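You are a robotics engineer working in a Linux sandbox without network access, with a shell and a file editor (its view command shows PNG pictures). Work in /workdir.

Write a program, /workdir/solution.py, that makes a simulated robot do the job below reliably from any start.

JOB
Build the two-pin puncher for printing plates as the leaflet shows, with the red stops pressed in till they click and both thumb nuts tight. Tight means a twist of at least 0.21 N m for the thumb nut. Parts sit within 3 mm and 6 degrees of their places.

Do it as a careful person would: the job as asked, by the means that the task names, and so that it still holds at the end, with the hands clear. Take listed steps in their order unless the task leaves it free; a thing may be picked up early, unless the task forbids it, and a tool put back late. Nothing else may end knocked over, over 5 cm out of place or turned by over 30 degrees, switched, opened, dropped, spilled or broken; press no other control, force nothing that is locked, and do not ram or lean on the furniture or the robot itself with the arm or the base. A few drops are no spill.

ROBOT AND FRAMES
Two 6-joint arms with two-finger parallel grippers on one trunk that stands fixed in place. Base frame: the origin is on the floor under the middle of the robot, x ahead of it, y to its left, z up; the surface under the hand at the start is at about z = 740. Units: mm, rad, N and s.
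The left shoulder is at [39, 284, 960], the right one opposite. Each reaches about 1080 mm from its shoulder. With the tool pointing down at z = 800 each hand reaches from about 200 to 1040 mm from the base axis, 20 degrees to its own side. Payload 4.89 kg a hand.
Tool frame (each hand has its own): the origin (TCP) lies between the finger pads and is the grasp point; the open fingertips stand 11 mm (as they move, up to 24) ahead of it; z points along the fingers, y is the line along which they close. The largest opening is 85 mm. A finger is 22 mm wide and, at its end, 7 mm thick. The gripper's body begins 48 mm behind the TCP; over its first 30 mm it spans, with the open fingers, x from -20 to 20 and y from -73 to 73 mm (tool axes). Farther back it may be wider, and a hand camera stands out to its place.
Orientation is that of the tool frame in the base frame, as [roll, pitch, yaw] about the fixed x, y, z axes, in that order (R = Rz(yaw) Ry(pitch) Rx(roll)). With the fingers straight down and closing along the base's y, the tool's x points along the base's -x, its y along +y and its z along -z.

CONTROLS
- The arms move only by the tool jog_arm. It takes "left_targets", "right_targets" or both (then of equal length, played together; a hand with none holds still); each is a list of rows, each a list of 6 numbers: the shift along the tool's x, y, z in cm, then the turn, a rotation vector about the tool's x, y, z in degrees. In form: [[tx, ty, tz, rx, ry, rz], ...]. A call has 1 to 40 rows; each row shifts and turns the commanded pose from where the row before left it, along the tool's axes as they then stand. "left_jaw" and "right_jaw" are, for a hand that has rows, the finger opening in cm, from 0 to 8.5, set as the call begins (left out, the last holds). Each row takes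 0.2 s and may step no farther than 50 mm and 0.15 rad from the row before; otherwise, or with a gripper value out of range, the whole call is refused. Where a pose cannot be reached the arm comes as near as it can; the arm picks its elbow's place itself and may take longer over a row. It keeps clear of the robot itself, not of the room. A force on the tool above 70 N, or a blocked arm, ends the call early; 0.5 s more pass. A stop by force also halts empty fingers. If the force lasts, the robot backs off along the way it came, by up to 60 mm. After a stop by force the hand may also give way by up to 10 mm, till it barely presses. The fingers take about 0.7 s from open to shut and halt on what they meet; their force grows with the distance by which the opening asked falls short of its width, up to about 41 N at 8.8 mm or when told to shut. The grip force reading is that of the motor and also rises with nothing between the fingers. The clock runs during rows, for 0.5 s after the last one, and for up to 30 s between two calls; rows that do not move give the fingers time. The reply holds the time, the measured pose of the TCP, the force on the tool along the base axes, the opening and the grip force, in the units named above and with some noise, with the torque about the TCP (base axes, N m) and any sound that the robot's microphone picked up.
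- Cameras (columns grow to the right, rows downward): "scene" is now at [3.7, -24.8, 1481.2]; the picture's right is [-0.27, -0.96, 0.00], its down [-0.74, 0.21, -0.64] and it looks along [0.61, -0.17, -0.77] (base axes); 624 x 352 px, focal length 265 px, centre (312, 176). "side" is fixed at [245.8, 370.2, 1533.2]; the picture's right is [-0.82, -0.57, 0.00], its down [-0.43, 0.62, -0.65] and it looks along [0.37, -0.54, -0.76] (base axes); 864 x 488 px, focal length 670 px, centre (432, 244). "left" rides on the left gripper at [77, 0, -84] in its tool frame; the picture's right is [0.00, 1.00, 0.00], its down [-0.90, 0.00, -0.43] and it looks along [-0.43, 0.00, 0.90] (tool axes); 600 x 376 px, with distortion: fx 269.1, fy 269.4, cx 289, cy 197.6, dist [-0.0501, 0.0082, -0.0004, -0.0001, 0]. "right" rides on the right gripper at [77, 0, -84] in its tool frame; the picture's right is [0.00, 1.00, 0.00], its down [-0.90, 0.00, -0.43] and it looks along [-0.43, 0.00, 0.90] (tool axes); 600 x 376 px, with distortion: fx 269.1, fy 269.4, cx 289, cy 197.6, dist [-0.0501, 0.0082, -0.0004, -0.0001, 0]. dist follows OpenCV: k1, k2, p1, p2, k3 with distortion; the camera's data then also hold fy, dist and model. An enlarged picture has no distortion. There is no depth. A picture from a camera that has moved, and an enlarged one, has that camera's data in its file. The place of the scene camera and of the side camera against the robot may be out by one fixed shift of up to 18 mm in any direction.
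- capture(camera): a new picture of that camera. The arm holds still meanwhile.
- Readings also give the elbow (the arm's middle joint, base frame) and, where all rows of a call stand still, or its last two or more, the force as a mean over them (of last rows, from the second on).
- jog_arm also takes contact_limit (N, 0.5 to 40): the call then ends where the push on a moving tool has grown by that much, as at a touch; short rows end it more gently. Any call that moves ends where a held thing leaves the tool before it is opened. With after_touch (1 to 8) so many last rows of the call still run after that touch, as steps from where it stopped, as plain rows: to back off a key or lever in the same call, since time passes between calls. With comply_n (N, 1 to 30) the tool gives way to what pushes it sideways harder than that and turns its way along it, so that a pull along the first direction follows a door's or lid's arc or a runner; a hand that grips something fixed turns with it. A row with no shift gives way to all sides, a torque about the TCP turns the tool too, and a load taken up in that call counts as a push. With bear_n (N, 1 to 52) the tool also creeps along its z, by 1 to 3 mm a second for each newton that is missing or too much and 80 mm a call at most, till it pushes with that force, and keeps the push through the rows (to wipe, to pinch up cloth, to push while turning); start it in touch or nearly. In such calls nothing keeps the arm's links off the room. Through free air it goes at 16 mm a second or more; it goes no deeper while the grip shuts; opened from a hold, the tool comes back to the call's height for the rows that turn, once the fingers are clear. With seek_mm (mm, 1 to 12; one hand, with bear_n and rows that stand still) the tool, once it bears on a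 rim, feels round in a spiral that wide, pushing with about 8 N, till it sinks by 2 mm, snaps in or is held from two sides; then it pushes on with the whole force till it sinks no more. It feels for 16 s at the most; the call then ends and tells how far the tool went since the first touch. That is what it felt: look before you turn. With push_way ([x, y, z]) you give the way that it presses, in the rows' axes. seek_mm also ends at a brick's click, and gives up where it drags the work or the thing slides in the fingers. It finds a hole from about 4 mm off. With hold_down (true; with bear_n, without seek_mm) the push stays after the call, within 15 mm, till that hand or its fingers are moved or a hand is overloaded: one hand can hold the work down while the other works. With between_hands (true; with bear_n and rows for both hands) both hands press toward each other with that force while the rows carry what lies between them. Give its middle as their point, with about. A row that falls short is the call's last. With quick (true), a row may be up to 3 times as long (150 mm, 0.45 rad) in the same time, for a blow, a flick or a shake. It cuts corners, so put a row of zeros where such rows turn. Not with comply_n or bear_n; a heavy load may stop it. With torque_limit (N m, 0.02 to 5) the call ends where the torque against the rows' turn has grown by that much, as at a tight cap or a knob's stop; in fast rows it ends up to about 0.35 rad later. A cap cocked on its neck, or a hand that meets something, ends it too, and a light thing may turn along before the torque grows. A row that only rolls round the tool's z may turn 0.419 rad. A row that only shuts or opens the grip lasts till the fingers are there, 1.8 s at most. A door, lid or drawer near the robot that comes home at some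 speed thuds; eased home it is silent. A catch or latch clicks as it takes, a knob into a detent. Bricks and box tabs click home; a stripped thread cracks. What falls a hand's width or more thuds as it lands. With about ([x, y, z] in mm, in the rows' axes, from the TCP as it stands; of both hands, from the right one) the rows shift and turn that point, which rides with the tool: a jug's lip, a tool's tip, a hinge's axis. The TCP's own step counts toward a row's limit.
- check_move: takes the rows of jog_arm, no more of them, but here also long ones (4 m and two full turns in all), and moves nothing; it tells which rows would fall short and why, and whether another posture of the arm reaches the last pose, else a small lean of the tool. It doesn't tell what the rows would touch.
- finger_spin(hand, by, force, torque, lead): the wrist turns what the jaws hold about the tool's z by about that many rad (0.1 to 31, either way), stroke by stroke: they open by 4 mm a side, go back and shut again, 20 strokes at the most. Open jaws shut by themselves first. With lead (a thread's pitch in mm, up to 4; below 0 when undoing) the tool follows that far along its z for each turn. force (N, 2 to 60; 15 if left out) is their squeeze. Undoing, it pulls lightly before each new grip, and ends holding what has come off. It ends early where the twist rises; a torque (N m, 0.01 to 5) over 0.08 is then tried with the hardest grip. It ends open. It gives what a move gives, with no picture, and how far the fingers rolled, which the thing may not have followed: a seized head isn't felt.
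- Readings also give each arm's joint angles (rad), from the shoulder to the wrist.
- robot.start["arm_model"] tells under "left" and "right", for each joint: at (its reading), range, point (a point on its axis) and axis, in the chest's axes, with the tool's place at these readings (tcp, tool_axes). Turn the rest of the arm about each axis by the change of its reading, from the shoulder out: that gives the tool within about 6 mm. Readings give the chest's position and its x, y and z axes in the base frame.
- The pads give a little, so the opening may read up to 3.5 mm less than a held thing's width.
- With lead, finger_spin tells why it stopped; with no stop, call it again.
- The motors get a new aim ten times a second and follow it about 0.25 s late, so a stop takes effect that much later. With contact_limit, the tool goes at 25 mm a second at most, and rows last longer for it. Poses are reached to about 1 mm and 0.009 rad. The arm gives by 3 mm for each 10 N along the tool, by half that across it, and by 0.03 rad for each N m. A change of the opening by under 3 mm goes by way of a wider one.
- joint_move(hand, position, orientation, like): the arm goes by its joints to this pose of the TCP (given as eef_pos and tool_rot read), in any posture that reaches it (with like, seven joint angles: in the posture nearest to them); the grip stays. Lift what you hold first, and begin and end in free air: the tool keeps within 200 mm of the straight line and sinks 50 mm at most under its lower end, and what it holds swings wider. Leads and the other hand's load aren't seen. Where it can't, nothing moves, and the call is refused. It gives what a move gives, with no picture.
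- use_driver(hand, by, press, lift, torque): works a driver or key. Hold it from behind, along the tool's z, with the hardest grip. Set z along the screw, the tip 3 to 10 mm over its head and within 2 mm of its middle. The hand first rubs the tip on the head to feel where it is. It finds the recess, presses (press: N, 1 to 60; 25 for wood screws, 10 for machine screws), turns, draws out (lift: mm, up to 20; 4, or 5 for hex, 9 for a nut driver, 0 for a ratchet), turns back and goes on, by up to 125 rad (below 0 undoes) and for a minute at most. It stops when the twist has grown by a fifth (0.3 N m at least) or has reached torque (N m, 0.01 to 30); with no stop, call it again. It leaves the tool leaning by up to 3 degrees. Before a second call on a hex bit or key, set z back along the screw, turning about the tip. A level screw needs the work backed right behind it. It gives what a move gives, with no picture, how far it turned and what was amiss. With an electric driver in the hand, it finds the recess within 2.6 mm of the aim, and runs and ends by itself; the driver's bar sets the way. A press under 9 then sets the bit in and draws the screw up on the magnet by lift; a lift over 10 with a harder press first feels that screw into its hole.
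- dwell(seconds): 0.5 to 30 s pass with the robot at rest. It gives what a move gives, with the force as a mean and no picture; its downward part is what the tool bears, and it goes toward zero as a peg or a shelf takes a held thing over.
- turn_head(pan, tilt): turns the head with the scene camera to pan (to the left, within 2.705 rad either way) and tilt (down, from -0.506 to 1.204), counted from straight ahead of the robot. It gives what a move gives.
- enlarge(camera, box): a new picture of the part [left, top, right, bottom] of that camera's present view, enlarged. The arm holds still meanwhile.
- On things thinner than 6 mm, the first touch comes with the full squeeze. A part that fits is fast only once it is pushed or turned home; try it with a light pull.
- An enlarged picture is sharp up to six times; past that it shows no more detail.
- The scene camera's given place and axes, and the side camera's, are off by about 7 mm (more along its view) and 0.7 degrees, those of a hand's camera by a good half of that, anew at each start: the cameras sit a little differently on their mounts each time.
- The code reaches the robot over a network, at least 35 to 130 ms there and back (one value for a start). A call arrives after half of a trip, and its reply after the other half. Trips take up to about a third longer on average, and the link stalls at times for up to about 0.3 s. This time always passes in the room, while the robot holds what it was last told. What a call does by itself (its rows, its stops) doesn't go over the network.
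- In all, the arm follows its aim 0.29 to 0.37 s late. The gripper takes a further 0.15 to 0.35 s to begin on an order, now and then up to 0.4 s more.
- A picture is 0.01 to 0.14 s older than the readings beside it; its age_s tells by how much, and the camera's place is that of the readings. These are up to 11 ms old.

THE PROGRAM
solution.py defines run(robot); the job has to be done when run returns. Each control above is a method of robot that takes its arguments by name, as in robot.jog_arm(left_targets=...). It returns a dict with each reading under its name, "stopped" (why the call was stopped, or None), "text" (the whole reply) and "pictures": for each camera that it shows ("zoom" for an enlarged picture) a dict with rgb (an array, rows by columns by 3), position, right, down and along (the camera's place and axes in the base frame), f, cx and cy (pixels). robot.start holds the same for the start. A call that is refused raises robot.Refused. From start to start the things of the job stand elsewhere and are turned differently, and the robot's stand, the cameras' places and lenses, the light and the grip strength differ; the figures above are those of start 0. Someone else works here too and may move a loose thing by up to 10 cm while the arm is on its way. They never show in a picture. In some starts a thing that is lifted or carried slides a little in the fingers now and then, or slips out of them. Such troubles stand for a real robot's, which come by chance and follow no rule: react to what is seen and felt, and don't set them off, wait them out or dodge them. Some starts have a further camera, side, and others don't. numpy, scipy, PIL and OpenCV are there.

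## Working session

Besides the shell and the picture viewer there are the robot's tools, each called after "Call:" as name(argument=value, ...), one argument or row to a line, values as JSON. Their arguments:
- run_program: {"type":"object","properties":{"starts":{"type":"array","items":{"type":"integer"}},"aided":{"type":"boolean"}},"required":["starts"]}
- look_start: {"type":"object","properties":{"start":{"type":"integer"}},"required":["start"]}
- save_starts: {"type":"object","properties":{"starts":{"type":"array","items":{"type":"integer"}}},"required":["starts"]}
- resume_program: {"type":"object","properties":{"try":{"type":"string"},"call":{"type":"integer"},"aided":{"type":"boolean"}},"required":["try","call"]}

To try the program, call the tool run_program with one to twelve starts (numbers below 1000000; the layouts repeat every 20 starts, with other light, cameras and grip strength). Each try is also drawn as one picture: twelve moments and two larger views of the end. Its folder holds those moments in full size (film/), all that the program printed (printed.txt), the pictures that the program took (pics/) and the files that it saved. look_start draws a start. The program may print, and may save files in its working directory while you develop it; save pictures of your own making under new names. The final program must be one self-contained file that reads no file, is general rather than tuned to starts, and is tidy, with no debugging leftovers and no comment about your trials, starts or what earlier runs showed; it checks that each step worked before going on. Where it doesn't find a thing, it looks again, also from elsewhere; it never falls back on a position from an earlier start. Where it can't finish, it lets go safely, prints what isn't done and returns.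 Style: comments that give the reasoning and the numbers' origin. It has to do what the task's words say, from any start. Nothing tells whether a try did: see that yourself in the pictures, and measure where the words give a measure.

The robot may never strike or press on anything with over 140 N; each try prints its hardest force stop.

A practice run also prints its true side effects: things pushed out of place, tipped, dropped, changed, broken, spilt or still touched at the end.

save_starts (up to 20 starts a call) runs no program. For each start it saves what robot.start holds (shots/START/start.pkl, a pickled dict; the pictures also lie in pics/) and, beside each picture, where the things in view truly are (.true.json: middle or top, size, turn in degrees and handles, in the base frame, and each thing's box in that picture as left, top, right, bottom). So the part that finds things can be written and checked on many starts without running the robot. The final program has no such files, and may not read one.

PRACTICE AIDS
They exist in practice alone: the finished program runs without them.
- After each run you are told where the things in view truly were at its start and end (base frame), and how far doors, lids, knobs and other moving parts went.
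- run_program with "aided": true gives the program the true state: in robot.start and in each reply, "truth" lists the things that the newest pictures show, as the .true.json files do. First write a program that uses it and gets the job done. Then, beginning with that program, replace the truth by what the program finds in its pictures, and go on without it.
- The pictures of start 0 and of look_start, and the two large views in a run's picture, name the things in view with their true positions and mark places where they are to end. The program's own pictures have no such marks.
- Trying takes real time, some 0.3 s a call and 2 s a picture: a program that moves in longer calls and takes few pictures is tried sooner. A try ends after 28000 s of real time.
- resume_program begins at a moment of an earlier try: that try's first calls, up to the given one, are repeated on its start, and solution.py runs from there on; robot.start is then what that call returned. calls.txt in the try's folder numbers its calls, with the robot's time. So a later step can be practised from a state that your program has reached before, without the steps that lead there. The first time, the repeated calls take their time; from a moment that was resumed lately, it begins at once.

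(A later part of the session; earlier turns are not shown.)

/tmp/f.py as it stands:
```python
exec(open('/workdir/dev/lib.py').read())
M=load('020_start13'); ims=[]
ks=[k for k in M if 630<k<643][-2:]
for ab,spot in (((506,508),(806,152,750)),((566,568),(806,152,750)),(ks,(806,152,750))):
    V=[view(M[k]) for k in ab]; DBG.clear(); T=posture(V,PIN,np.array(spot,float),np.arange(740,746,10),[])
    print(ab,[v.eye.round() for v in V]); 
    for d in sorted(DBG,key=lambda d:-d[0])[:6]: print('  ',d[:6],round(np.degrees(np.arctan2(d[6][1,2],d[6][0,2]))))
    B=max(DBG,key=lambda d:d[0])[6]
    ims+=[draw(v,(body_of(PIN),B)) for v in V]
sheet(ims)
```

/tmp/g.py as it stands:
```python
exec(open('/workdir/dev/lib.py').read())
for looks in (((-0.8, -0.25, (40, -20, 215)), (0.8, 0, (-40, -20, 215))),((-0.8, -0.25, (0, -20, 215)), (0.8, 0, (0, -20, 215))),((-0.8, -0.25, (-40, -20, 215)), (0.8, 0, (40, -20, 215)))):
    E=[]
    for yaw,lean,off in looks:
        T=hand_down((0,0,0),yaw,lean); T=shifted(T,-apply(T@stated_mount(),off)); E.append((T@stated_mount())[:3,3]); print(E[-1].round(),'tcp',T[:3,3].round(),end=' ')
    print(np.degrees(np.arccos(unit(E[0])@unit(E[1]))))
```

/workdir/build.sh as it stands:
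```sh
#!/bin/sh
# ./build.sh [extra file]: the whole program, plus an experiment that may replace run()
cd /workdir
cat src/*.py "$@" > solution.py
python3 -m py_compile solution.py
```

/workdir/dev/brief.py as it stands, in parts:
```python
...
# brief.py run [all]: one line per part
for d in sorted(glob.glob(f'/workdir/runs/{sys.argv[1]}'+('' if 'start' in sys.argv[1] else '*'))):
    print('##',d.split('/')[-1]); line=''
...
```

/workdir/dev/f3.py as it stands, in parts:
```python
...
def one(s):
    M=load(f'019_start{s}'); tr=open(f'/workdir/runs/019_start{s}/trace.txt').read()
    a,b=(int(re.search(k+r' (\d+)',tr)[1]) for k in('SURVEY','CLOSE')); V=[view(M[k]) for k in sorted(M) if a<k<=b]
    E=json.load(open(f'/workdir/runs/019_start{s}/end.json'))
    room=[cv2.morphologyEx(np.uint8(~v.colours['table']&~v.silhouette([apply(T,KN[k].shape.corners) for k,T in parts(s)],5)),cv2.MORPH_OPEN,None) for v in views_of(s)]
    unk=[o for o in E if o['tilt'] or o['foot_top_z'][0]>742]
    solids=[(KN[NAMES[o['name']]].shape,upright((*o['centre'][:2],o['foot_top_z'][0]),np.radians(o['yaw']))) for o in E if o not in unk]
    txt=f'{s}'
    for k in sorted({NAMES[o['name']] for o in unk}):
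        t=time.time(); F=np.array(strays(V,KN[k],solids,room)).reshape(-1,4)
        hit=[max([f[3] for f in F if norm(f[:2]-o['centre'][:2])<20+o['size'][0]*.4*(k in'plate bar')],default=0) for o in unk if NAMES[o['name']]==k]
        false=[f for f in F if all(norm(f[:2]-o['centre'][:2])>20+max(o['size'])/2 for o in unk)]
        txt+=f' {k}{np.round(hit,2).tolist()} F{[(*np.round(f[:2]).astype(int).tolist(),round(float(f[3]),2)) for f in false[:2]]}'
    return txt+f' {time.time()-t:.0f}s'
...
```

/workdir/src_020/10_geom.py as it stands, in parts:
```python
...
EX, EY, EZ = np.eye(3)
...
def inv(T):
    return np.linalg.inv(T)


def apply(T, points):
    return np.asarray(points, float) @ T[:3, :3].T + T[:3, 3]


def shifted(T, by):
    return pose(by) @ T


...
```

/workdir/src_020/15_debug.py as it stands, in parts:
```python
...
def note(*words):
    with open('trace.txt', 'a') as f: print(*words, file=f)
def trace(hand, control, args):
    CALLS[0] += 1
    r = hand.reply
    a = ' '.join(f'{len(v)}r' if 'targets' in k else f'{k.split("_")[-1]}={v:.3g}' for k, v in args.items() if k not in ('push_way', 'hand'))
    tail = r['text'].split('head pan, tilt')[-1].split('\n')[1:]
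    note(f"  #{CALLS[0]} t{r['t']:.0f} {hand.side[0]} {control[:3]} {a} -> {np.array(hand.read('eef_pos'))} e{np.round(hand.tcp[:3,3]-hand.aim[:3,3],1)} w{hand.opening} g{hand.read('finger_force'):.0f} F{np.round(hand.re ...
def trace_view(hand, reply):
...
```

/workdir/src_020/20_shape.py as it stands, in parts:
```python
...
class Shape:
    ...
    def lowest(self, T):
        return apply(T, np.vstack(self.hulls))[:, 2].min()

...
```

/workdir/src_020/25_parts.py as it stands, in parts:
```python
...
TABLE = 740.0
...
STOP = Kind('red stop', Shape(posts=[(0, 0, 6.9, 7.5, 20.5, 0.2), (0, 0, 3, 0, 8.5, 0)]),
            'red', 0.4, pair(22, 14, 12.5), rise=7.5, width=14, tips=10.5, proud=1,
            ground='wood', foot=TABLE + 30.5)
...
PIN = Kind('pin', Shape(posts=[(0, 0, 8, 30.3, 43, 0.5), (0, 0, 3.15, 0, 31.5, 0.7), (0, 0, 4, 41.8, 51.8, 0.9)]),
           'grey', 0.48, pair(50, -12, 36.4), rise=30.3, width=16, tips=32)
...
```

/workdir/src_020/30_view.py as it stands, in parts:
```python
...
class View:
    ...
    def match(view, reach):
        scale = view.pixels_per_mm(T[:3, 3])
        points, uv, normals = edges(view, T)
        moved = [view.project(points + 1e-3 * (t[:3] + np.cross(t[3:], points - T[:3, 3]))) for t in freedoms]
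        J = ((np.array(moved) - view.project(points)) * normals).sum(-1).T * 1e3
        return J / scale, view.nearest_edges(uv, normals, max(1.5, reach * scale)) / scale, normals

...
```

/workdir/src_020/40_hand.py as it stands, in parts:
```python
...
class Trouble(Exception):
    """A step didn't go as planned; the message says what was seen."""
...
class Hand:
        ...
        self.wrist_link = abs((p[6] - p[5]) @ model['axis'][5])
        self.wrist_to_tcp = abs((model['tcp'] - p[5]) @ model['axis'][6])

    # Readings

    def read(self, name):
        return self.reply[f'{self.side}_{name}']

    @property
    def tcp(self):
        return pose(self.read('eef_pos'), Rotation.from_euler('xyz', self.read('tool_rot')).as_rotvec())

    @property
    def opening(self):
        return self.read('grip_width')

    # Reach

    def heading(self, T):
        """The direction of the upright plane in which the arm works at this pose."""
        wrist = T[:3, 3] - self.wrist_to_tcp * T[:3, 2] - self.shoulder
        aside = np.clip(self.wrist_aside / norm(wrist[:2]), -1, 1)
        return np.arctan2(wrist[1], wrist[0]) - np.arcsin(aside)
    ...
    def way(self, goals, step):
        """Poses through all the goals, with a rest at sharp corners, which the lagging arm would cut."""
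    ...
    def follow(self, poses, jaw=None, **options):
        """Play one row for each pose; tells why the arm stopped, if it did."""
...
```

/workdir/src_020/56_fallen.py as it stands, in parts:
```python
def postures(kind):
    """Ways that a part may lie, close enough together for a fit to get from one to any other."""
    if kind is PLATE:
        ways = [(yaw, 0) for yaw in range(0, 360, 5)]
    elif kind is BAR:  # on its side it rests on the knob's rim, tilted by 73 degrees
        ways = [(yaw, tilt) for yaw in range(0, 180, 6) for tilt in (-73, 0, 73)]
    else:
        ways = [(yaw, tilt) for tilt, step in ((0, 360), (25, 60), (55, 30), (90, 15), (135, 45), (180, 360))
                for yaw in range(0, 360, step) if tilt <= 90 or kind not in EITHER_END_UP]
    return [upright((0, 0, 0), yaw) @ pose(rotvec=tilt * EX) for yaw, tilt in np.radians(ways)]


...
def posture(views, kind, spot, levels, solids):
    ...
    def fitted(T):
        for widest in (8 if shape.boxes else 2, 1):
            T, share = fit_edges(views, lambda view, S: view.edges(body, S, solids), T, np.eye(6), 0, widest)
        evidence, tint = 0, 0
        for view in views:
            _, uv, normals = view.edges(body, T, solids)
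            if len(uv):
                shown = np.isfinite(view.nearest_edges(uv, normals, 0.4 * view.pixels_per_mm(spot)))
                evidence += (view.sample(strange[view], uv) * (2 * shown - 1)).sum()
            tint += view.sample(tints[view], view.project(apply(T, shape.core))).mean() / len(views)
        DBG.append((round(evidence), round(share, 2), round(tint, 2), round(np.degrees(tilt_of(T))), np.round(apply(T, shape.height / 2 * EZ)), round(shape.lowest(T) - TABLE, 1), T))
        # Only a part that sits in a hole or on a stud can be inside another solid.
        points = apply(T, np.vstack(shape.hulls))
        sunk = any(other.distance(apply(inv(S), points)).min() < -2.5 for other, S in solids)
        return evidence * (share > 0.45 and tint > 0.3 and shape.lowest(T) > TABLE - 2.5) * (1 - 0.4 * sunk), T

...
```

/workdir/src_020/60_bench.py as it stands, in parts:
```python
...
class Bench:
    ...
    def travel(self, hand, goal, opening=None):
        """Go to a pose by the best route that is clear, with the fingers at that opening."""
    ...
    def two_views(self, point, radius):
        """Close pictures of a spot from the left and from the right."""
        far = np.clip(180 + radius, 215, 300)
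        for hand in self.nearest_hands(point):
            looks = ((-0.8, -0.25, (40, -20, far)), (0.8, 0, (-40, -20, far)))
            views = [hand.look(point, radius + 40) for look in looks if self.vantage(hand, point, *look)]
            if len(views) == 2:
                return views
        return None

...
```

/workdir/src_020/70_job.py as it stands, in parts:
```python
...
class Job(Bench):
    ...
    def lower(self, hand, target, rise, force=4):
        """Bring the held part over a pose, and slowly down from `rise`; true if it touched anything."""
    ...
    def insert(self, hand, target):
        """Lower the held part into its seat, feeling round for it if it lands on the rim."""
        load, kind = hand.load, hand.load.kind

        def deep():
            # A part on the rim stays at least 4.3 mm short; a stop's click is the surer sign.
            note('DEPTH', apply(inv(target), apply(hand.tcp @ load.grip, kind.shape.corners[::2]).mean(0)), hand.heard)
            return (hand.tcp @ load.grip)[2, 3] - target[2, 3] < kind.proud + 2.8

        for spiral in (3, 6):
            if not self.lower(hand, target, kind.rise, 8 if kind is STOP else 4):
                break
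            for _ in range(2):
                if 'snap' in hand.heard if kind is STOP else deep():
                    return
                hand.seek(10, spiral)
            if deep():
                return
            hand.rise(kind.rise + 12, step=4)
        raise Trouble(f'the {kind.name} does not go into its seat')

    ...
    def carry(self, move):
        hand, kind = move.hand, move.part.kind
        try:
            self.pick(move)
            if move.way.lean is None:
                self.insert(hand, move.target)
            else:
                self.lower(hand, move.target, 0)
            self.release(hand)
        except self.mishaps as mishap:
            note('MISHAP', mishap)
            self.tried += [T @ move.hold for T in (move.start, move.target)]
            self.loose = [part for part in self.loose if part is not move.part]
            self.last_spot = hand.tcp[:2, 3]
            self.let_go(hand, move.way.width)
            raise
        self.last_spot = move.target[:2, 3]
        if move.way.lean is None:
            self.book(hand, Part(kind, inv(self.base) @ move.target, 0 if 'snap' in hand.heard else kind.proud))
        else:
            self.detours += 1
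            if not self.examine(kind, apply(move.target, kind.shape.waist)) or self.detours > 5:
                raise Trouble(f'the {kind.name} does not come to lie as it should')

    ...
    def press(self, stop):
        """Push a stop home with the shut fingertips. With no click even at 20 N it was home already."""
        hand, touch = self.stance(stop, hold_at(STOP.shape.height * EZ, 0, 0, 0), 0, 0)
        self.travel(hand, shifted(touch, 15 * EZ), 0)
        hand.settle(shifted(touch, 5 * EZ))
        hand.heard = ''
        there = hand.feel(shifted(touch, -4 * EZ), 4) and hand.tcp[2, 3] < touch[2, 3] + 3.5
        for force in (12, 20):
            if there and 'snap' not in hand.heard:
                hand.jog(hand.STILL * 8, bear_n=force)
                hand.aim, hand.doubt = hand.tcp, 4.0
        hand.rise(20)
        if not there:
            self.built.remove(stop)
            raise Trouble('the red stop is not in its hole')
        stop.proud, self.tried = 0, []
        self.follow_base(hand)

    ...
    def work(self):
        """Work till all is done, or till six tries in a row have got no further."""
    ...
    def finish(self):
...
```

```bash
cd /workdir && python3 - <<'E'
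def sub(f,a,b):
    s=open(f).read(); assert s.count(a)>=1,(f,a); open(f,'w').write(s.replace(a,b,1))
sub('/workdir/src/60_bench.py',"looks = ((-0.8, -0.25, (40, -20, far)), (0.8, 0, (-40, -20, far)))","looks = ((-0.9, -0.2, (-35, -10, far)), (0.9, 0, (40, 0, far)))")
sub('/workdir/src/60_bench.py','"""Close pictures of a spot from the left and from the right."""','"""Close pictures of a spot from the left and from the right, some 45 degrees apart."""')
sub('/workdir/src/56_fallen.py',"""        ways = [(yaw, tilt) for tilt, step in ((0, 360), (25, 60), (55, 30), (90, 15), (135, 45), (180, 360))
""","""        steps = {0: 360, 25: 60, 55: 30, 90: 6 if kind is PIN else 15, 135: 45, 180: 360}
        ways = [(yaw, tilt) for tilt, step in steps.items()
""")
sub('/workdir/src/56_fallen.py',"shape.lowest(T) > TABLE - 2.5","shape.lowest(T) > TABLE - 3.5")
sub('/workdir/src/40_hand.py',"""    # Reach
""","""    @property
    def clicked(self):
        \"\"\"A stop snaps as it goes home and pops if it is pulled out again.\"\"\"
        return self.heard.rfind('snap') > self.heard.rfind('pop')

    # Reach
""")
f='/workdir/src/70_job.py'
sub(f,"""            if not self.lower(hand, target, kind.rise, 8 if kind is STOP else 4):
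                break
            for _ in range(2):
                if 'snap' in hand.heard if kind is STOP else deep():""","""            if not self.lower(hand, target, kind.rise, 8 if kind is STOP else 4) and not hand.clicked:
                break
            for _ in range(2):
                if hand.clicked if kind is STOP else deep():""")
sub(f,"0 if 'snap' in hand.heard else kind.proud","0 if kind is STOP and hand.clicked else kind.proud")
sub(f,"there and 'snap' not in hand.heard","there and not hand.clicked")
E
python3 /tmp/f.py | grep -A2 '^[(\[]'; sed -i 's/((-0.8, -0.25, (40, -20, 215)), (0.8, 0, (-40, -20, 215)))/((-0.9, -0.2, (-35, -10, 215)), (0.9, 0, (40, 0, 215)))/' /tmp/g.py; python3 /tmp/g.py | head -1; OMP_NUM_THREADS=1 timeout 500 python3 dev/f2.py all
```

```text
(506, 508) [array([768., 130., 965.]), array([736., 107., 953.])]
   (237, np.float64(0.82), np.float32(0.9), 91, array([812., 157., 749.]), np.float64(0.8)) -145
   (12, np.float64(0.59), np.float32(0.92), 177, array([801., 148., 770.]), np.float64(3.9)) 17
--
(566, 568) [array([763., 166., 964.]), array([725., 175., 952.])]
   (263, np.float64(0.87), np.float32(0.78), 93, array([813., 157., 746.]), np.float64(-2.7)) -144
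   (254, np.float64(0.88), np.float32(0.79), 93, array([813., 157., 746.]), np.float64(-2.7)) -144
--
[640, 642] [array([762., 156., 965.]), array([723., 155., 953.])]
   (229, np.float64(0.82), np.float32(0.8), 94, array([813., 157., 746.]), np.float64(-3.4)) -144
   (228, np.float64(0.85), np.float32(0.78), 91, array([812., 157., 748.]), np.float64(-0.0)) -145
[  1.  55. 211.] tcp [ 38.   9. 113.] [-26. -97. 194.] tcp [ 22. -37. 110.] 41.77691181886271
0 die 0@20 11s ok e0.8 dt0 ev273/[95] sh0.88 ti0.92 | 0 pin 91@-1 6s ok e0.2 dt1 ev209/[-47] sh0.76 ti0.92 | 0 die 90@-4 5s ok e0.2 dt0 ev176/[-12] sh0.85 ti0.96 | 0 spacer 0@20 10s ok e0.5 dt0 ev157/[-18] sh0.77 ti1.00 | 0 spring 90@-4 6s ok e1.2 dt0 ev268/[40] sh0.85 ti1.00 | 0 pin 91@-2 7s ok e0.1 dt1 ev207/[-51] sh0.79 ti0.90 | 0 stop 180@0 4s ok e0.4 dt0 ev186/[186] sh0.91 ti0.77 | 0 nut 0@20 12s ok e0.2 dt0 ev225/[-13] sh0.88 ti1.00 | 0 stop 91@-3 5s ok e0.4 dt1 ev152/[72] sh0.83 ti1.00 | 2 die 90@-3 4s ok e0.5 dt0 ev115/[-24] sh0.86 ti0.90 | 2 spring 90@-3 5s ok e1.1 dt0 ev339/[32] sh0.78 ti1.00 | 2 pin 91@-3 6s ok e0.3 dt1 ev190/[-14] sh0.79 ti0.89 | 2 die 90@-4 4s ok e0.4 dt0 ev242/[-28] sh0.83 ti0.58 | 2 pin 90@-3 7s ok e0.6 dt0 ev266/[-5] sh0.84 ti0.88 | 2 bar 0@20 20s ok e1.6 dt0 ev246/[-137] sh0.94 ti0.69 | 2 stop 91@-3 4s ok e0.3 dt1 ev216/[172] sh0.9 ti1.00 | 2 nut 180@0 5s ok e0.5 dt0 ev200/[90] sh0.88 ti0.71 | 2 stop 180@0 5s ok e0.9 dt0 ev214/[199] sh0.94 ti1.00 | 3 plate 9@0 16s ok e0.5 dt0 ev315/[-177] sh0.98 ti1.00 | 3 die 90@0 4s ok e0.4 dt0 ev210/[39] sh0.87 ti1.00 | 3 pin 91@-4 6s ok e0.6 dt1 ev250/[-22] sh0.82 ti0.91 | 3 pin 81@14 15s NONE (0, 0.0, 0.95, 90) | 3 bar 73@-8 19s ok e1.3 dt0 ev415/[42] sh0.93 ti0.90 | 3 stop 91@-3 4s ok e0.3 dt1 ev181/[46] sh0.91 ti1.00 | 3 nut 180@0 5s ok e0.1 dt0 ev133/[123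] sh0.79 ti0.94 | 3 stop 91@-3 3s ok e0.4 dt1 ev178/[101] sh0.8 ti1.00 | 3 nut 0@20 11s ok e0.4 dt0 ev232/[] sh0.85 ti1.00 | 9 spring 0@20 11s ok e0.4 dt0 ev69/[21] sh0.62 ti0.54 | 9 pin 91@-3 7s ok e0.5 dt1 ev255/[6] sh0.89 ti0.92 | 9 spring 0@20 11s ok e2.5 dt0 ev287/[91] sh0.92 ti0.91 | 9 pin 91@-3 9s ok e0.7 dt1 ev220/[-18] sh0.76 ti0.74 | 9 bar 73@-8 24s ok e2.4 dt0 ev264/[26] sh0.81 ti1.00 | 9 stop 91@41 13s ok e0.9 dt1 ev167/[47] sh0.93 ti1.00 | 10 plate 4@14 19s ok e0.7 dt1 ev484/[-346] sh0.97 ti0.93 | 10 die 0@20 10s NONE (31, 0.52, 0.94, 91) | 10 spacer 179@0 4s ok e1.0 dt1 ev71/[5] sh0.66 ti0.93 | 10 spring 1@0 5s NONE (-87, 0.47, 0.47, 23) | 10 pin 91@-3 6s ok e0.2 dt1 ev198/[-58] sh0.77 ti0.78 | 10 die 180@0 4s ok e0.6 dt0 ev298/[127] sh0.91 ti0.91 | 10 spacer 180@0 4s NONE (-119, 0.36, 0.77, 82) | 10 spring 0@20 10s ok e0.2 dt0 ev281/[0] sh0.93 ti0.89 | 10 stop 0@20 12s ok e0.3 dt0 ev190/[99] sh0.98 ti1.00 | 10 nut 0@20 13s ok e0.3 dt0 ev215/[] sh0.89 ti1.00 | 10 stop 91@-3 4s ok e0.3 dt1 ev128/[70] sh0.92 ti0.77 | 10 nut 180@0 5s NONE (14, 0.57, 0.0, 105) | 16 plate 4@0 21s ok e0.3 dt1 ev384/[-216] sh0.9 ti1.00 | 16 die 90@0 5s ok e0.5 dt0 ev239/[-36] sh0.9 ti0.96 | 16 spacer 90@-3 4s ok e0.8 dt0 ev201/[-28] sh0.84 ti0.92 | 16 pin 91@-1 7s ok e0.6 dt1 ev281/[-32] sh0.88 ti0.82 | 16 die 0@20 10s ok e0.9 dt0 ev263/[137] sh0.9 ti0.92 | 16 spring 0@13 9s ok e0.5 dt0 ev214/[81] sh0.9 ti0.44 | 16 pin 90@-3 7s NONE (-101, 0.42, 1.0, 93) | 16 stop 180@0 4s ok e0.8 dt0 ev206/[206] sh0.93 ti0.77 | 16 nut 180@0 5s ok e0.7 dt0 ev193/[191] sh0.82 ti1.00 | 16 stop 91@-1 5s BAD e5.7 dt10 ev70/[70] sh0.63 ti1.00
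```

```bash
cd /workdir && ./build.sh && echo built
ls -la pics/a.png
```

```text
built
-rw-r--r-- 1 agent agent 619842 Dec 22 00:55 pics/a.png
```

View /workdir/pics/a.png

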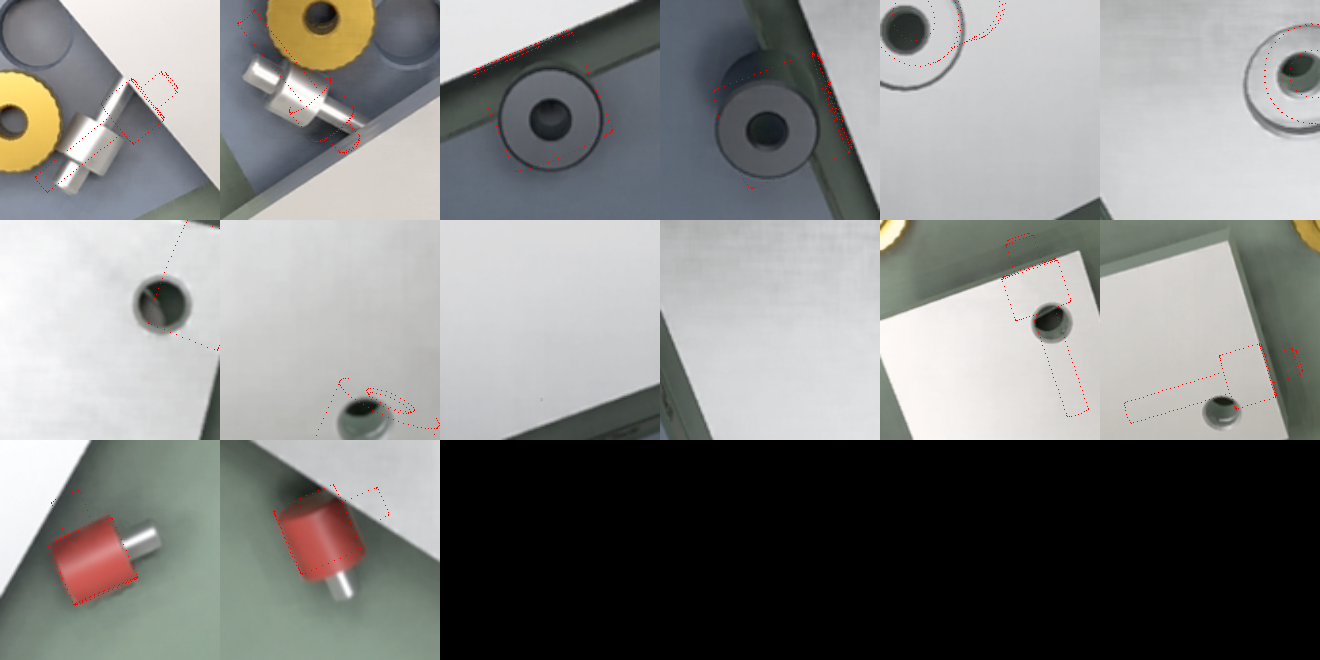

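```bash
cd /workdir && cat > dev/m10.py <<'E'


# ---- artificial slips (dev only)
import os
class Dropper(Job):
    P = 0.5
    def __init__(self, robot):
        super().__init__(robot)
        self.rng = np.random.default_rng(int(os.getcwd().split('start')[-1]) + 77)
        self.drops = {i for i in range(14) if self.rng.random() < self.P}
        note('DROPS', self.drops)
    def lower(self, hand, target, rise, force=4):
        if len(self.built) in self.drops and rise:
            self.drops.discard(len(self.built))
            go, got, load = hand.go, [], hand.load
            hand.go = lambda *g, **k: got.extend(g)
            try: self.travel(hand, shifted(target @ inv(load.grip), (rise + 12) * EZ))
            finally: hand.go = go
            path = hand.way(got, 25); i = max(1, int(len(path) * self.rng.uniform(0.25, 1.0)) - 2)
            hand.follow(path[:i]); hand.load = None
            hand.follow(path[i:i + 3], jaw=load.width + 12)
            note('DROP', load.kind.name, np.round(apply(inv(self.base), (hand.tcp @ load.grip)[:3, 3])))
            raise Trouble(f'dropped {load.kind.name}')
        return super().lower(hand, target, rise, force)
def run(robot):
    job = Dropper(robot)
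    job.work()
    job.finish()
E
cat > dev/story.py <<'E'
import sys,re,glob
# story.py run: what happened round each trouble
for d in sorted(glob.glob(f'/workdir/runs/{sys.argv[1]}'+('' if 'start' in sys.argv[1] else '*'))):
    print('##',d.split('/')[-1]); on=False; call=''
    for l in open(d+'/trace.txt'):
        l=re.sub(r'np\.(float|int)\d+\(([^)]*)\)',r'\2',l.rstrip()); l=re.sub(r'\s+',' ',l).replace('[ ','[').replace(' ]',']').replace('array','')
        if l.startswith(' #'):
            call=l.split()[0]
            if 'force' in l and 'stopped' in l and 'as much as was asked' not in l: print('   FORCE',l[:170])
            continue
        w=l.split()[0] if l.strip() else ''
        if w in('MISHAP','TROUBLE'): 
            if not (w=='TROUBLE' and l[8:]==last): print(call,l[:110])
            on=True; last=l[7:]
        elif w=='DROP': print(call,l)
        elif w=='TRUTH' and on and l!='TRUTH []': print('   ',l[6:200])
        elif w=='EXAMINE': print('   ',call,re.sub(r'\[\(.*?(-?\d+), ([\d.]+), ([\d.]+), (\d+)\)\]$',lambda m:m[0][:34],l[8:])[:150])
        elif w=='=====' and on: m=re.match(r'===== (.*) twists',l); print('   ',call,m[1]); 
        elif w=='FASTEN' and 'stop' in l: print('   ',call,l)
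        elif w=='PLACED' and prev=='BASE': on=False
        elif w=='BASE' and float(l.split('moved')[1].split()[0])>1.2: print('   ',call,l)
        if w and w!='route': prev=w
        last=locals().get('last','')
E
./build.sh dev/m10.py && python3 dev/story.py 020
```

```text
## 020_start1
   FORCE  #247 t650 l fin by=31 force=30 torque=0.3 lead=1.25 -> [425.7 -89.6 817.2] e[-0.7 0. -1.9] w41.0 g0 F[0. 0. -1.] fingers rolled: 18.256 | strokes: 8 | stopped: the twist
   FORCE  #286 t880 r fin by=31 force=30 torque=0.3 lead=1.25 -> [599.9 -12.9 816.8] e[-0.3 0.2 -2.4] w40.4 g0 F[0. -0. 0.] fingers rolled: 18.535 | strokes: 8 | stopped: the twis
#321 MISHAP the spring slipped out of the right hand
    #375 spring [692. -314. 751.85] (([691.1, -300.9, 748.8]), 90) [(277, 0.82, 1.0, 92)]
## 020_start13
#141 MISHAP the red stop does not go into its seat
    #206 red stop [786. 348. 800.] (([787.4, 348.3, 782.]), 0) [(202, 0.98, 1.0, 0)]
    #211 thumb nut [406. -196. 770.] (([418.3, -198.2, 747.]), 0) [(178, 0.92, 0.91, 3)]
   FORCE  #334 t891 r fin by=31 force=30 torque=0.3 lead=1.25 -> [667.2 -113. 815.6] e[0.1 -0.1 -3.2] w41.8 g0 F[-0. -0. -1.] fingers rolled: 18.727 | strokes: 8 | stopped: the tw
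   FORCE  #372 t1120 r fin by=31 force=30 torque=0.3 lead=1.25 -> [621.6 -297.2 817.3] e[-0.5 0.3 -1.9] w42.1 g0 F[0. 0. -0.] fingers rolled: 18.727 | strokes: 8 | stopped: the tw
#450 MISHAP the pin slipped out of the left hand
    #508 pin [806. 152. 750.] (([810.7, 158.3, 748.]), 90) [(64, 0.7, 0.83, 86)]
#510 MISHAP the pin is not where it was seen
    #568 pin [806. 152. 750.] None [(263, 0.87, 0.78, 93)]
    #572 pin [826. 168. 750.] None [(-18, 0.5, 0.79, 134)]
    #576 pin [838. 4. 790.] None [(-101, 0.41, 0.48, 134)]
    #580 pin [834. 28. 800.] None [(-69, 0.45, 0.62, 29)]
    #585 pin [604.51 -246.89 813.05] None [(15, 0.64, 0.0, 178)]
#585 TROUBLE no loose pin is to be seen
    #642 pin [806. 152. 750.] (([812.3, 157.2, 748.]), 90) [(228, 0.85, 0.78, 91)]
## 020_start17
   FORCE  #249 t655 r fin by=31 force=30 torque=0.3 lead=1.25 -> [671.7 -21.4 813.8] e[0.1 -0.2 -5.2] w41.5 g0 F[-1. -0. 0.] fingers rolled: 18.343 | strokes: 8 | stopped: the twi
   FORCE  #287 t870 r fin by=31 force=30 torque=0.3 lead=1.25 -> [698. -210.2 813.7] e[-0.2 -0.6 -5.5] w40.5 g0 F[0. 0. -1.] fingers rolled: 18.797 | strokes: 8 | stopped: the twi
## 020_start5
   FORCE  #254 t682 l fin by=31 force=30 torque=0.3 lead=1.25 -> [462.5 105.8 816.6] e[0.1 -0.4 -2.5] w40.9 g0 F[-0. 0. -0.] fingers rolled: 18.762 | strokes: 8 | stopped: the twi
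   FORCE  #292 t904 l fin by=31 force=30 torque=0.3 lead=1.25 -> [630.1 196.2 816.1] e[0.4 -0. -2.6] w41.3 g0 F[0. -0. 0.] fingers rolled: 18.309 | strokes: 8 | stopped: the twist
```

Call:
run_program(
  starts=[0,3,8,14],
  aided=true,
)

```text
start 0: the program ran to its end; ended at 2463 s after 1267 calls; force stops 0; side effects: none; picture: runs/021_start0/film.png
truly, at the start (base frame, mm): punch base middle [532.0, -128.0, 770.0], turned 15.0 degrees; guide plate middle [767.0, -148.0, 746.0], turned -98.0 degrees; punch die middle [731.0, 43.0, 750.0], turned -180.0 degrees; spacer middle [659.0, 28.0, 747.0], turned -75.0 degrees; die spring middle [726.0, -311.0, 752.0], turned -140.0 degrees; punch pin middle [615.0, 44.0, 766.0], turned -152.0 degrees; punch die middle [628.0, 161.0, 750.0], turned -68.0 degrees; spacer middle [716.0, -2.0, 747.0], turned -149.0 degrees; die spring middle [619.0, -289.0, 752.0], turned -77.0 degrees; punch pin middle [660.0, -20.0, 766.0], turned 144.0 degrees; press bar middle [667.0, -424.0, 760.0], turned -154.0 degrees; back stop middle [794.0, 159.0, 780.0], turned 89.0 degrees; thumb nut middle [641.0, -245.0, 747.0], turned -177.0 degrees; back stop middle [794.0, 119.0, 780.0], turned 89.0 degrees; thumb nut middle [856.0, -395.0, 747.0], turned 153.0 degrees; red roller middle [680.0, 310.0, 767.0], turned 0.0 degrees
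truly, at the end (base frame, mm): punch base middle [532.0, -128.0, 770.0], turned 15.0 degrees; guide plate middle [532.0, -126.0, 781.0], turned 15.0 degrees; punch die middle [583.0, -127.0, 760.0], turned -180.0 degrees; spacer middle [436.0, -136.0, 767.0], turned -73.0 degrees; die spring middle [486.0, -152.0, 796.0], turned -126.0 degrees; punch pin middle [584.0, -127.0, 803.0], turned -167.0 degrees; punch die middle [486.0, -152.0, 760.0], turned -98.0 degrees; spacer middle [619.0, -87.0, 767.0], turned -151.0 degrees; die spring middle [583.0, -126.0, 796.0], turned -61.0 degrees; punch pin middle [487.0, -152.0, 803.0], turned -174.0 degrees; press bar middle [536.0, -139.0, 840.0], turned -166.0 degrees; back stop middle [550.0, -109.0, 763.0], turned -99.0 degrees; thumb nut middle [436.0, -135.0, 795.0], turned -125.0 degrees; back stop middle [507.0, -120.0, 763.0], turned 102.0 degrees; thumb nut middle [619.0, -87.0, 795.0], turned -165.0 degrees; brown box left lid wing middle [362.0, -695.0, 741.0], turned to 0.0 degrees (shut 90.0, open 0.0)
truly, parts that move: brown box left lid wing turns from 90 (shut) to 0 (open) degrees: 0 at the start, 0 to 0 on the way, 0 at the end; brown box lid flap turns from 90 (shut) to 0 (open) degrees: 0 at the start, 0 to 0 on the way, 0 at the end
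Looking again: dropped red stop
Looking again: dropped red stop
Looking again: dropped spacer
Looking again: dropped spacer
Looking again: the thumb nut is not where it was seen
Looking again: dropped thumb nut
Looking again: dropped thumb nut
Looking again: dropped pin
Looking again: dropped press bar
The puncher is built.

start 3: the program ran to its end; ended at 2405 s after 1198 calls; force stops 0; side effects: none; picture: runs/021_start3/film.png
truly, at the start (base frame, mm): punch base middle [620.0, -40.0, 770.0], turned -90.0 degrees; guide plate middle [789.0, -10.0, 746.0], turned 92.0 degrees; punch die middle [669.0, 226.0, 750.0], turned 173.0 degrees; spacer middle [600.0, 203.0, 747.0], turned 41.0 degrees; die spring middle [506.0, -56.0, 752.0], turned 179.0 degrees; punch pin middle [415.0, 177.0, 766.0], turned 162.0 degrees; punch die middle [645.0, 121.0, 750.0], turned -12.0 degrees; spacer middle [682.0, 267.0, 747.0], turned 151.0 degrees; die spring middle [532.0, -182.0, 752.0], turned 96.0 degrees; punch pin middle [701.0, 6.0, 766.0], turned 136.0 degrees; press bar middle [806.0, -315.0, 760.0], turned 81.0 degrees; back stop middle [770.0, 259.0, 780.0], turned 96.0 degrees; thumb nut middle [724.0, -249.0, 747.0], turned -157.0 degrees; back stop middle [774.0, 219.0, 780.0], turned 96.0 degrees; thumb nut middle [608.0, -224.0, 747.0], turned 144.0 degrees; red roller middle [680.0, 360.0, 767.0], turned 0.0 degrees
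truly, at the end (base frame, mm): punch base middle [620.0, -40.0, 770.0], turned -90.0 degrees; guide plate middle [621.0, -40.0, 781.0], turned -90.0 degrees; punch die middle [608.0, 10.0, 760.0], turned 139.0 degrees; spacer middle [637.0, 55.0, 767.0], turned -67.0 degrees; die spring middle [608.0, -90.0, 796.0], turned 163.0 degrees; punch pin middle [609.0, -90.0, 803.0], turned -12.0 degrees; punch die middle [607.0, -90.0, 760.0], turned -42.0 degrees; spacer middle [637.0, -135.0, 767.0], turned 120.0 degrees; die spring middle [608.0, 9.0, 796.0], turned -59.0 degrees; punch pin middle [608.0, 10.0, 803.0], turned 135.0 degrees; press bar middle [608.0, -41.0, 840.0], turned -90.0 degrees; back stop middle [634.0, -62.0, 763.0], turned 49.0 degrees; thumb nut middle [637.0, 55.0, 795.0], turned -157.0 degrees; back stop middle [634.0, -18.0, 763.0], turned 67.0 degrees; thumb nut middle [637.0, -135.0, 795.0], turned 131.0 degrees; brown box left lid wing middle [362.0, -645.0, 741.0], turned to 0.0 degrees (shut 90.0, open 0.0)
truly, parts that move: brown box left lid wing turns from 90 (shut) to 0 (open) degrees: 0 at the start, 0 to 0 on the way, 0 at the end; brown box lid flap turns from 90 (shut) to 0 (open) degrees: 0 at the start, 0 to 0 on the way, 0 at the end
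Looking again: dropped die
Looking again: dropped red stop
Looking again: dropped spacer
Looking again: dropped spring
Looking again: dropped pin
Looking again: dropped press bar
Looking again: the fingers met something at the press bar
Looking again: the fingers met something at the press bar
The puncher is built.

start 8: the program ran to its end; ended at 3222 s after 1429 calls; force stops 0; side effects: none; picture: runs/021_start8/film.png
truly, at the start (base frame, mm): punch base middle [720.0, 60.0, 770.0], turned -90.0 degrees; guide plate middle [869.0, 9.0, 746.0], turned -89.0 degrees; punch die middle [628.0, 27.0, 750.0], turned 117.0 degrees; spacer middle [695.0, 256.0, 747.0], turned -157.0 degrees; die spring middle [806.0, 5.0, 752.0], turned -161.0 degrees; punch pin middle [809.0, 71.0, 766.0], turned 97.0 degrees; punch die middle [612.0, 70.0, 750.0], turned -143.0 degrees; spacer middle [847.0, 194.0, 747.0], turned -15.0 degrees; die spring middle [512.0, -36.0, 752.0], turned -20.0 degrees; punch pin middle [801.0, 166.0, 766.0], turned 139.0 degrees; press bar middle [841.0, -222.0, 760.0], turned 120.0 degrees; back stop middle [831.0, 367.0, 780.0], turned 118.0 degrees; thumb nut middle [757.0, -179.0, 747.0], turned 172.0 degrees; back stop middle [849.0, 332.0, 780.0], turned 118.0 degrees; thumb nut middle [590.0, -21.0, 747.0], turned 55.0 degrees; brown box lid flap middle [570.0, -449.0, 741.0], turned to 0.0 degrees (shut 90.0, open 0.0)
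truly, at the end (base frame, mm): punch base middle [720.0, 60.0, 770.0], turned -90.0 degrees; guide plate middle [856.0, 14.0, 746.0], turned -90.0 degrees; punch die middle [708.0, 110.0, 760.0], turned 151.0 degrees; spacer middle [737.0, 156.0, 767.0], turned -173.0 degrees; die spring middle [806.0, 5.0, 752.0], turned -161.0 degrees; punch pin middle [809.0, 71.0, 766.0], turned 97.0 degrees; punch die middle [708.0, 10.0, 760.0], turned 71.0 degrees; spacer middle [737.0, -35.0, 767.0], turned -44.0 degrees; die spring middle [512.0, -36.0, 752.0], turned -20.0 degrees; punch pin middle [801.0, 166.0, 766.0], turned 139.0 degrees; press bar middle [841.0, -222.0, 760.0], turned 120.0 degrees; back stop middle [734.0, 38.0, 763.0], turned 162.0 degrees; thumb nut middle [757.0, -179.0, 747.0], turned 172.0 degrees; back stop middle [734.0, 82.0, 763.0], turned -76.0 degrees; thumb nut middle [590.0, -21.0, 747.0], turned 55.0 degrees; brown box left back ear middle [451.0, -654.0, 741.0], turned to 0.0 degrees (shut 90.0, open 0.0)
truly, parts that move: brown box lid flap turns from 90 (shut) to 0 (open) degrees: 0 at the start, 0 to 0 on the way, 0 at the end; brown box left back ear turns from 90 (shut) to 0 (open) degrees: 0 at the start, 0 to 0 on the way, 0 at the end; brown box left lid wing turns from 90 (shut) to 0 (open) degrees: 0 at the start, 0 to 0 on the way, 0 at the end; brown box lid turns from 90 (shut) to 0 (open) degrees: 0 at the start, 0 to 0 on the way, 0 at the end; brown box right lid wing turns from 90 (shut) to 0 (open) degrees: 0 at the start, 0 to 0 on the way, 0 at the end
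Looking again: the die slipped out of the right hand
Looking again: dropped die
Looking again: dropped red stop
Looking again: the red stop is not where it was seen
Looking again: dropped red stop
Looking again: dropped guide plate
Looking again: no loose guide plate is to be seen
Looking again: no loose guide plate is to be seen
Looking again: no loose guide plate is to be seen
Looking again: no loose guide plate is to be seen
Looking again: no loose guide plate is to be seen
Not done: mount a guide plate, mount a thumb nut, mount a thumb nut, mount a spring, mount a spring, mount a pin, mount a pin, mount a press bar

start 14: the program ran to its end; ended at 3301 s after 1386 calls; force stops 0; side effects: none; picture: runs/021_start14/film.png
truly, at the start (base frame, mm): punch base middle [536.0, -346.0, 770.0], turned -37.0 degrees; guide plate middle [768.0, -235.0, 746.0], turned 57.0 degrees; punch die middle [746.0, 58.0, 750.0], turned 79.0 degrees; spacer middle [886.0, 84.0, 747.0], turned 107.0 degrees; die spring middle [740.0, -42.0, 752.0], turned 2.0 degrees; punch pin middle [701.0, 95.0, 766.0], turned -10.0 degrees; punch die middle [682.0, -90.0, 750.0], turned -121.0 degrees; spacer middle [707.0, 156.0, 747.0], turned 163.0 degrees; die spring middle [584.0, -109.0, 752.0], turned 60.0 degrees; punch pin middle [507.0, 77.0, 766.0], turned 170.0 degrees; press bar middle [874.0, -484.0, 760.0], turned 148.0 degrees; back stop middle [823.0, 131.0, 780.0], turned 81.0 degrees; thumb nut middle [576.0, 24.0, 747.0], turned -152.0 degrees; back stop middle [817.0, 91.0, 780.0], turned 81.0 degrees; thumb nut middle [718.0, -426.0, 747.0], turned 69.0 degrees; red roller middle [730.0, 260.0, 767.0], turned 0.0 degrees
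truly, at the end (base frame, mm): punch base middle [536.0, -346.0, 770.0], turned -37.0 degrees; guide plate middle [595.0, -303.0, 758.0], turned -37.0 degrees; punch die middle [569.0, -386.0, 760.0], turned 122.0 degrees; spacer middle [622.0, -389.0, 767.0], turned 101.0 degrees; die spring middle [740.0, -42.0, 752.0], turned 2.0 degrees; punch pin middle [632.0, 23.0, 748.0], turned -44.0 degrees; punch die middle [489.0, -325.0, 760.0], turned -143.0 degrees; spacer middle [470.0, -275.0, 767.0], turned 113.0 degrees; die spring middle [584.0, -109.0, 752.0], turned 60.0 degrees; punch pin middle [507.0, 77.0, 766.0], turned 170.0 degrees; press bar middle [874.0, -484.0, 760.0], turned 148.0 degrees; back stop middle [527.0, -322.0, 763.0], turned 60.0 degrees; thumb nut middle [576.0, 24.0, 747.0], turned -152.0 degrees; back stop middle [562.0, -348.0, 763.0], turned 50.0 degrees; thumb nut middle [718.0, -426.0, 747.0], turned 69.0 degrees; brown box left lid wing middle [412.0, -745.0, 741.0], turned to 0.0 degrees (shut 90.0, open 0.0)
truly, parts that move: brown box left lid wing turns from 90 (shut) to 0 (open) degrees: 0 at the start, 0 to 0 on the way, 0 at the end; brown box lid flap turns from 90 (shut) to 0 (open) degrees: 0 at the start, 0 to 0 on the way, 0 at the end
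Looking again: dropped die
Looking again: the die slipped out of the right hand
Looking again: the right hand stopped 15 mm short (None)
Looking again: dropped red stop
Looking again: the spacer slipped out of the right hand
Looking again: dropped guide plate
Looking again: no loose guide plate is to be seen
Looking again: no loose guide plate is to be seen
Looking again: no loose guide plate is to be seen
Looking again: no loose guide plate is to be seen
Looking again: no loose guide plate is to be seen
Not done: mount a guide plate, mount a thumb nut, mount a thumb nut, mount a spring, mount a spring, mount a pin, mount a pin, mount a press bar
```

```bash
cd /workdir && ls && wc -l src/*.py && ls runs 2>/dev/null | tail; ls -d */ 
```

```text
__pycache__
build.sh
dev
ov.py
pics
runs
shots
solution.py
src
src_018
src_020
start0
   89 src/10_geom.py
   19 src/15_debug.py
  121 src/20_shape.py
   63 src/25_parts.py
  235 src/30_view.py
  234 src/40_hand.py
   45 src/50_calib.py
   59 src/55_find.py
  121 src/56_fallen.py
  108 src/57_room.py
   45 src/58_load.py
  301 src/60_bench.py
   73 src/65_holds.py
  314 src/70_job.py
 1827 total
019_start3
019_start9
020_start1
020_start13
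020_start17
020_start5
021_start0
021_start14
021_start3
021_start8
__pycache__/
dev/
pics/
runs/
shots/
src/
src_018/
src_020/
start0/
```

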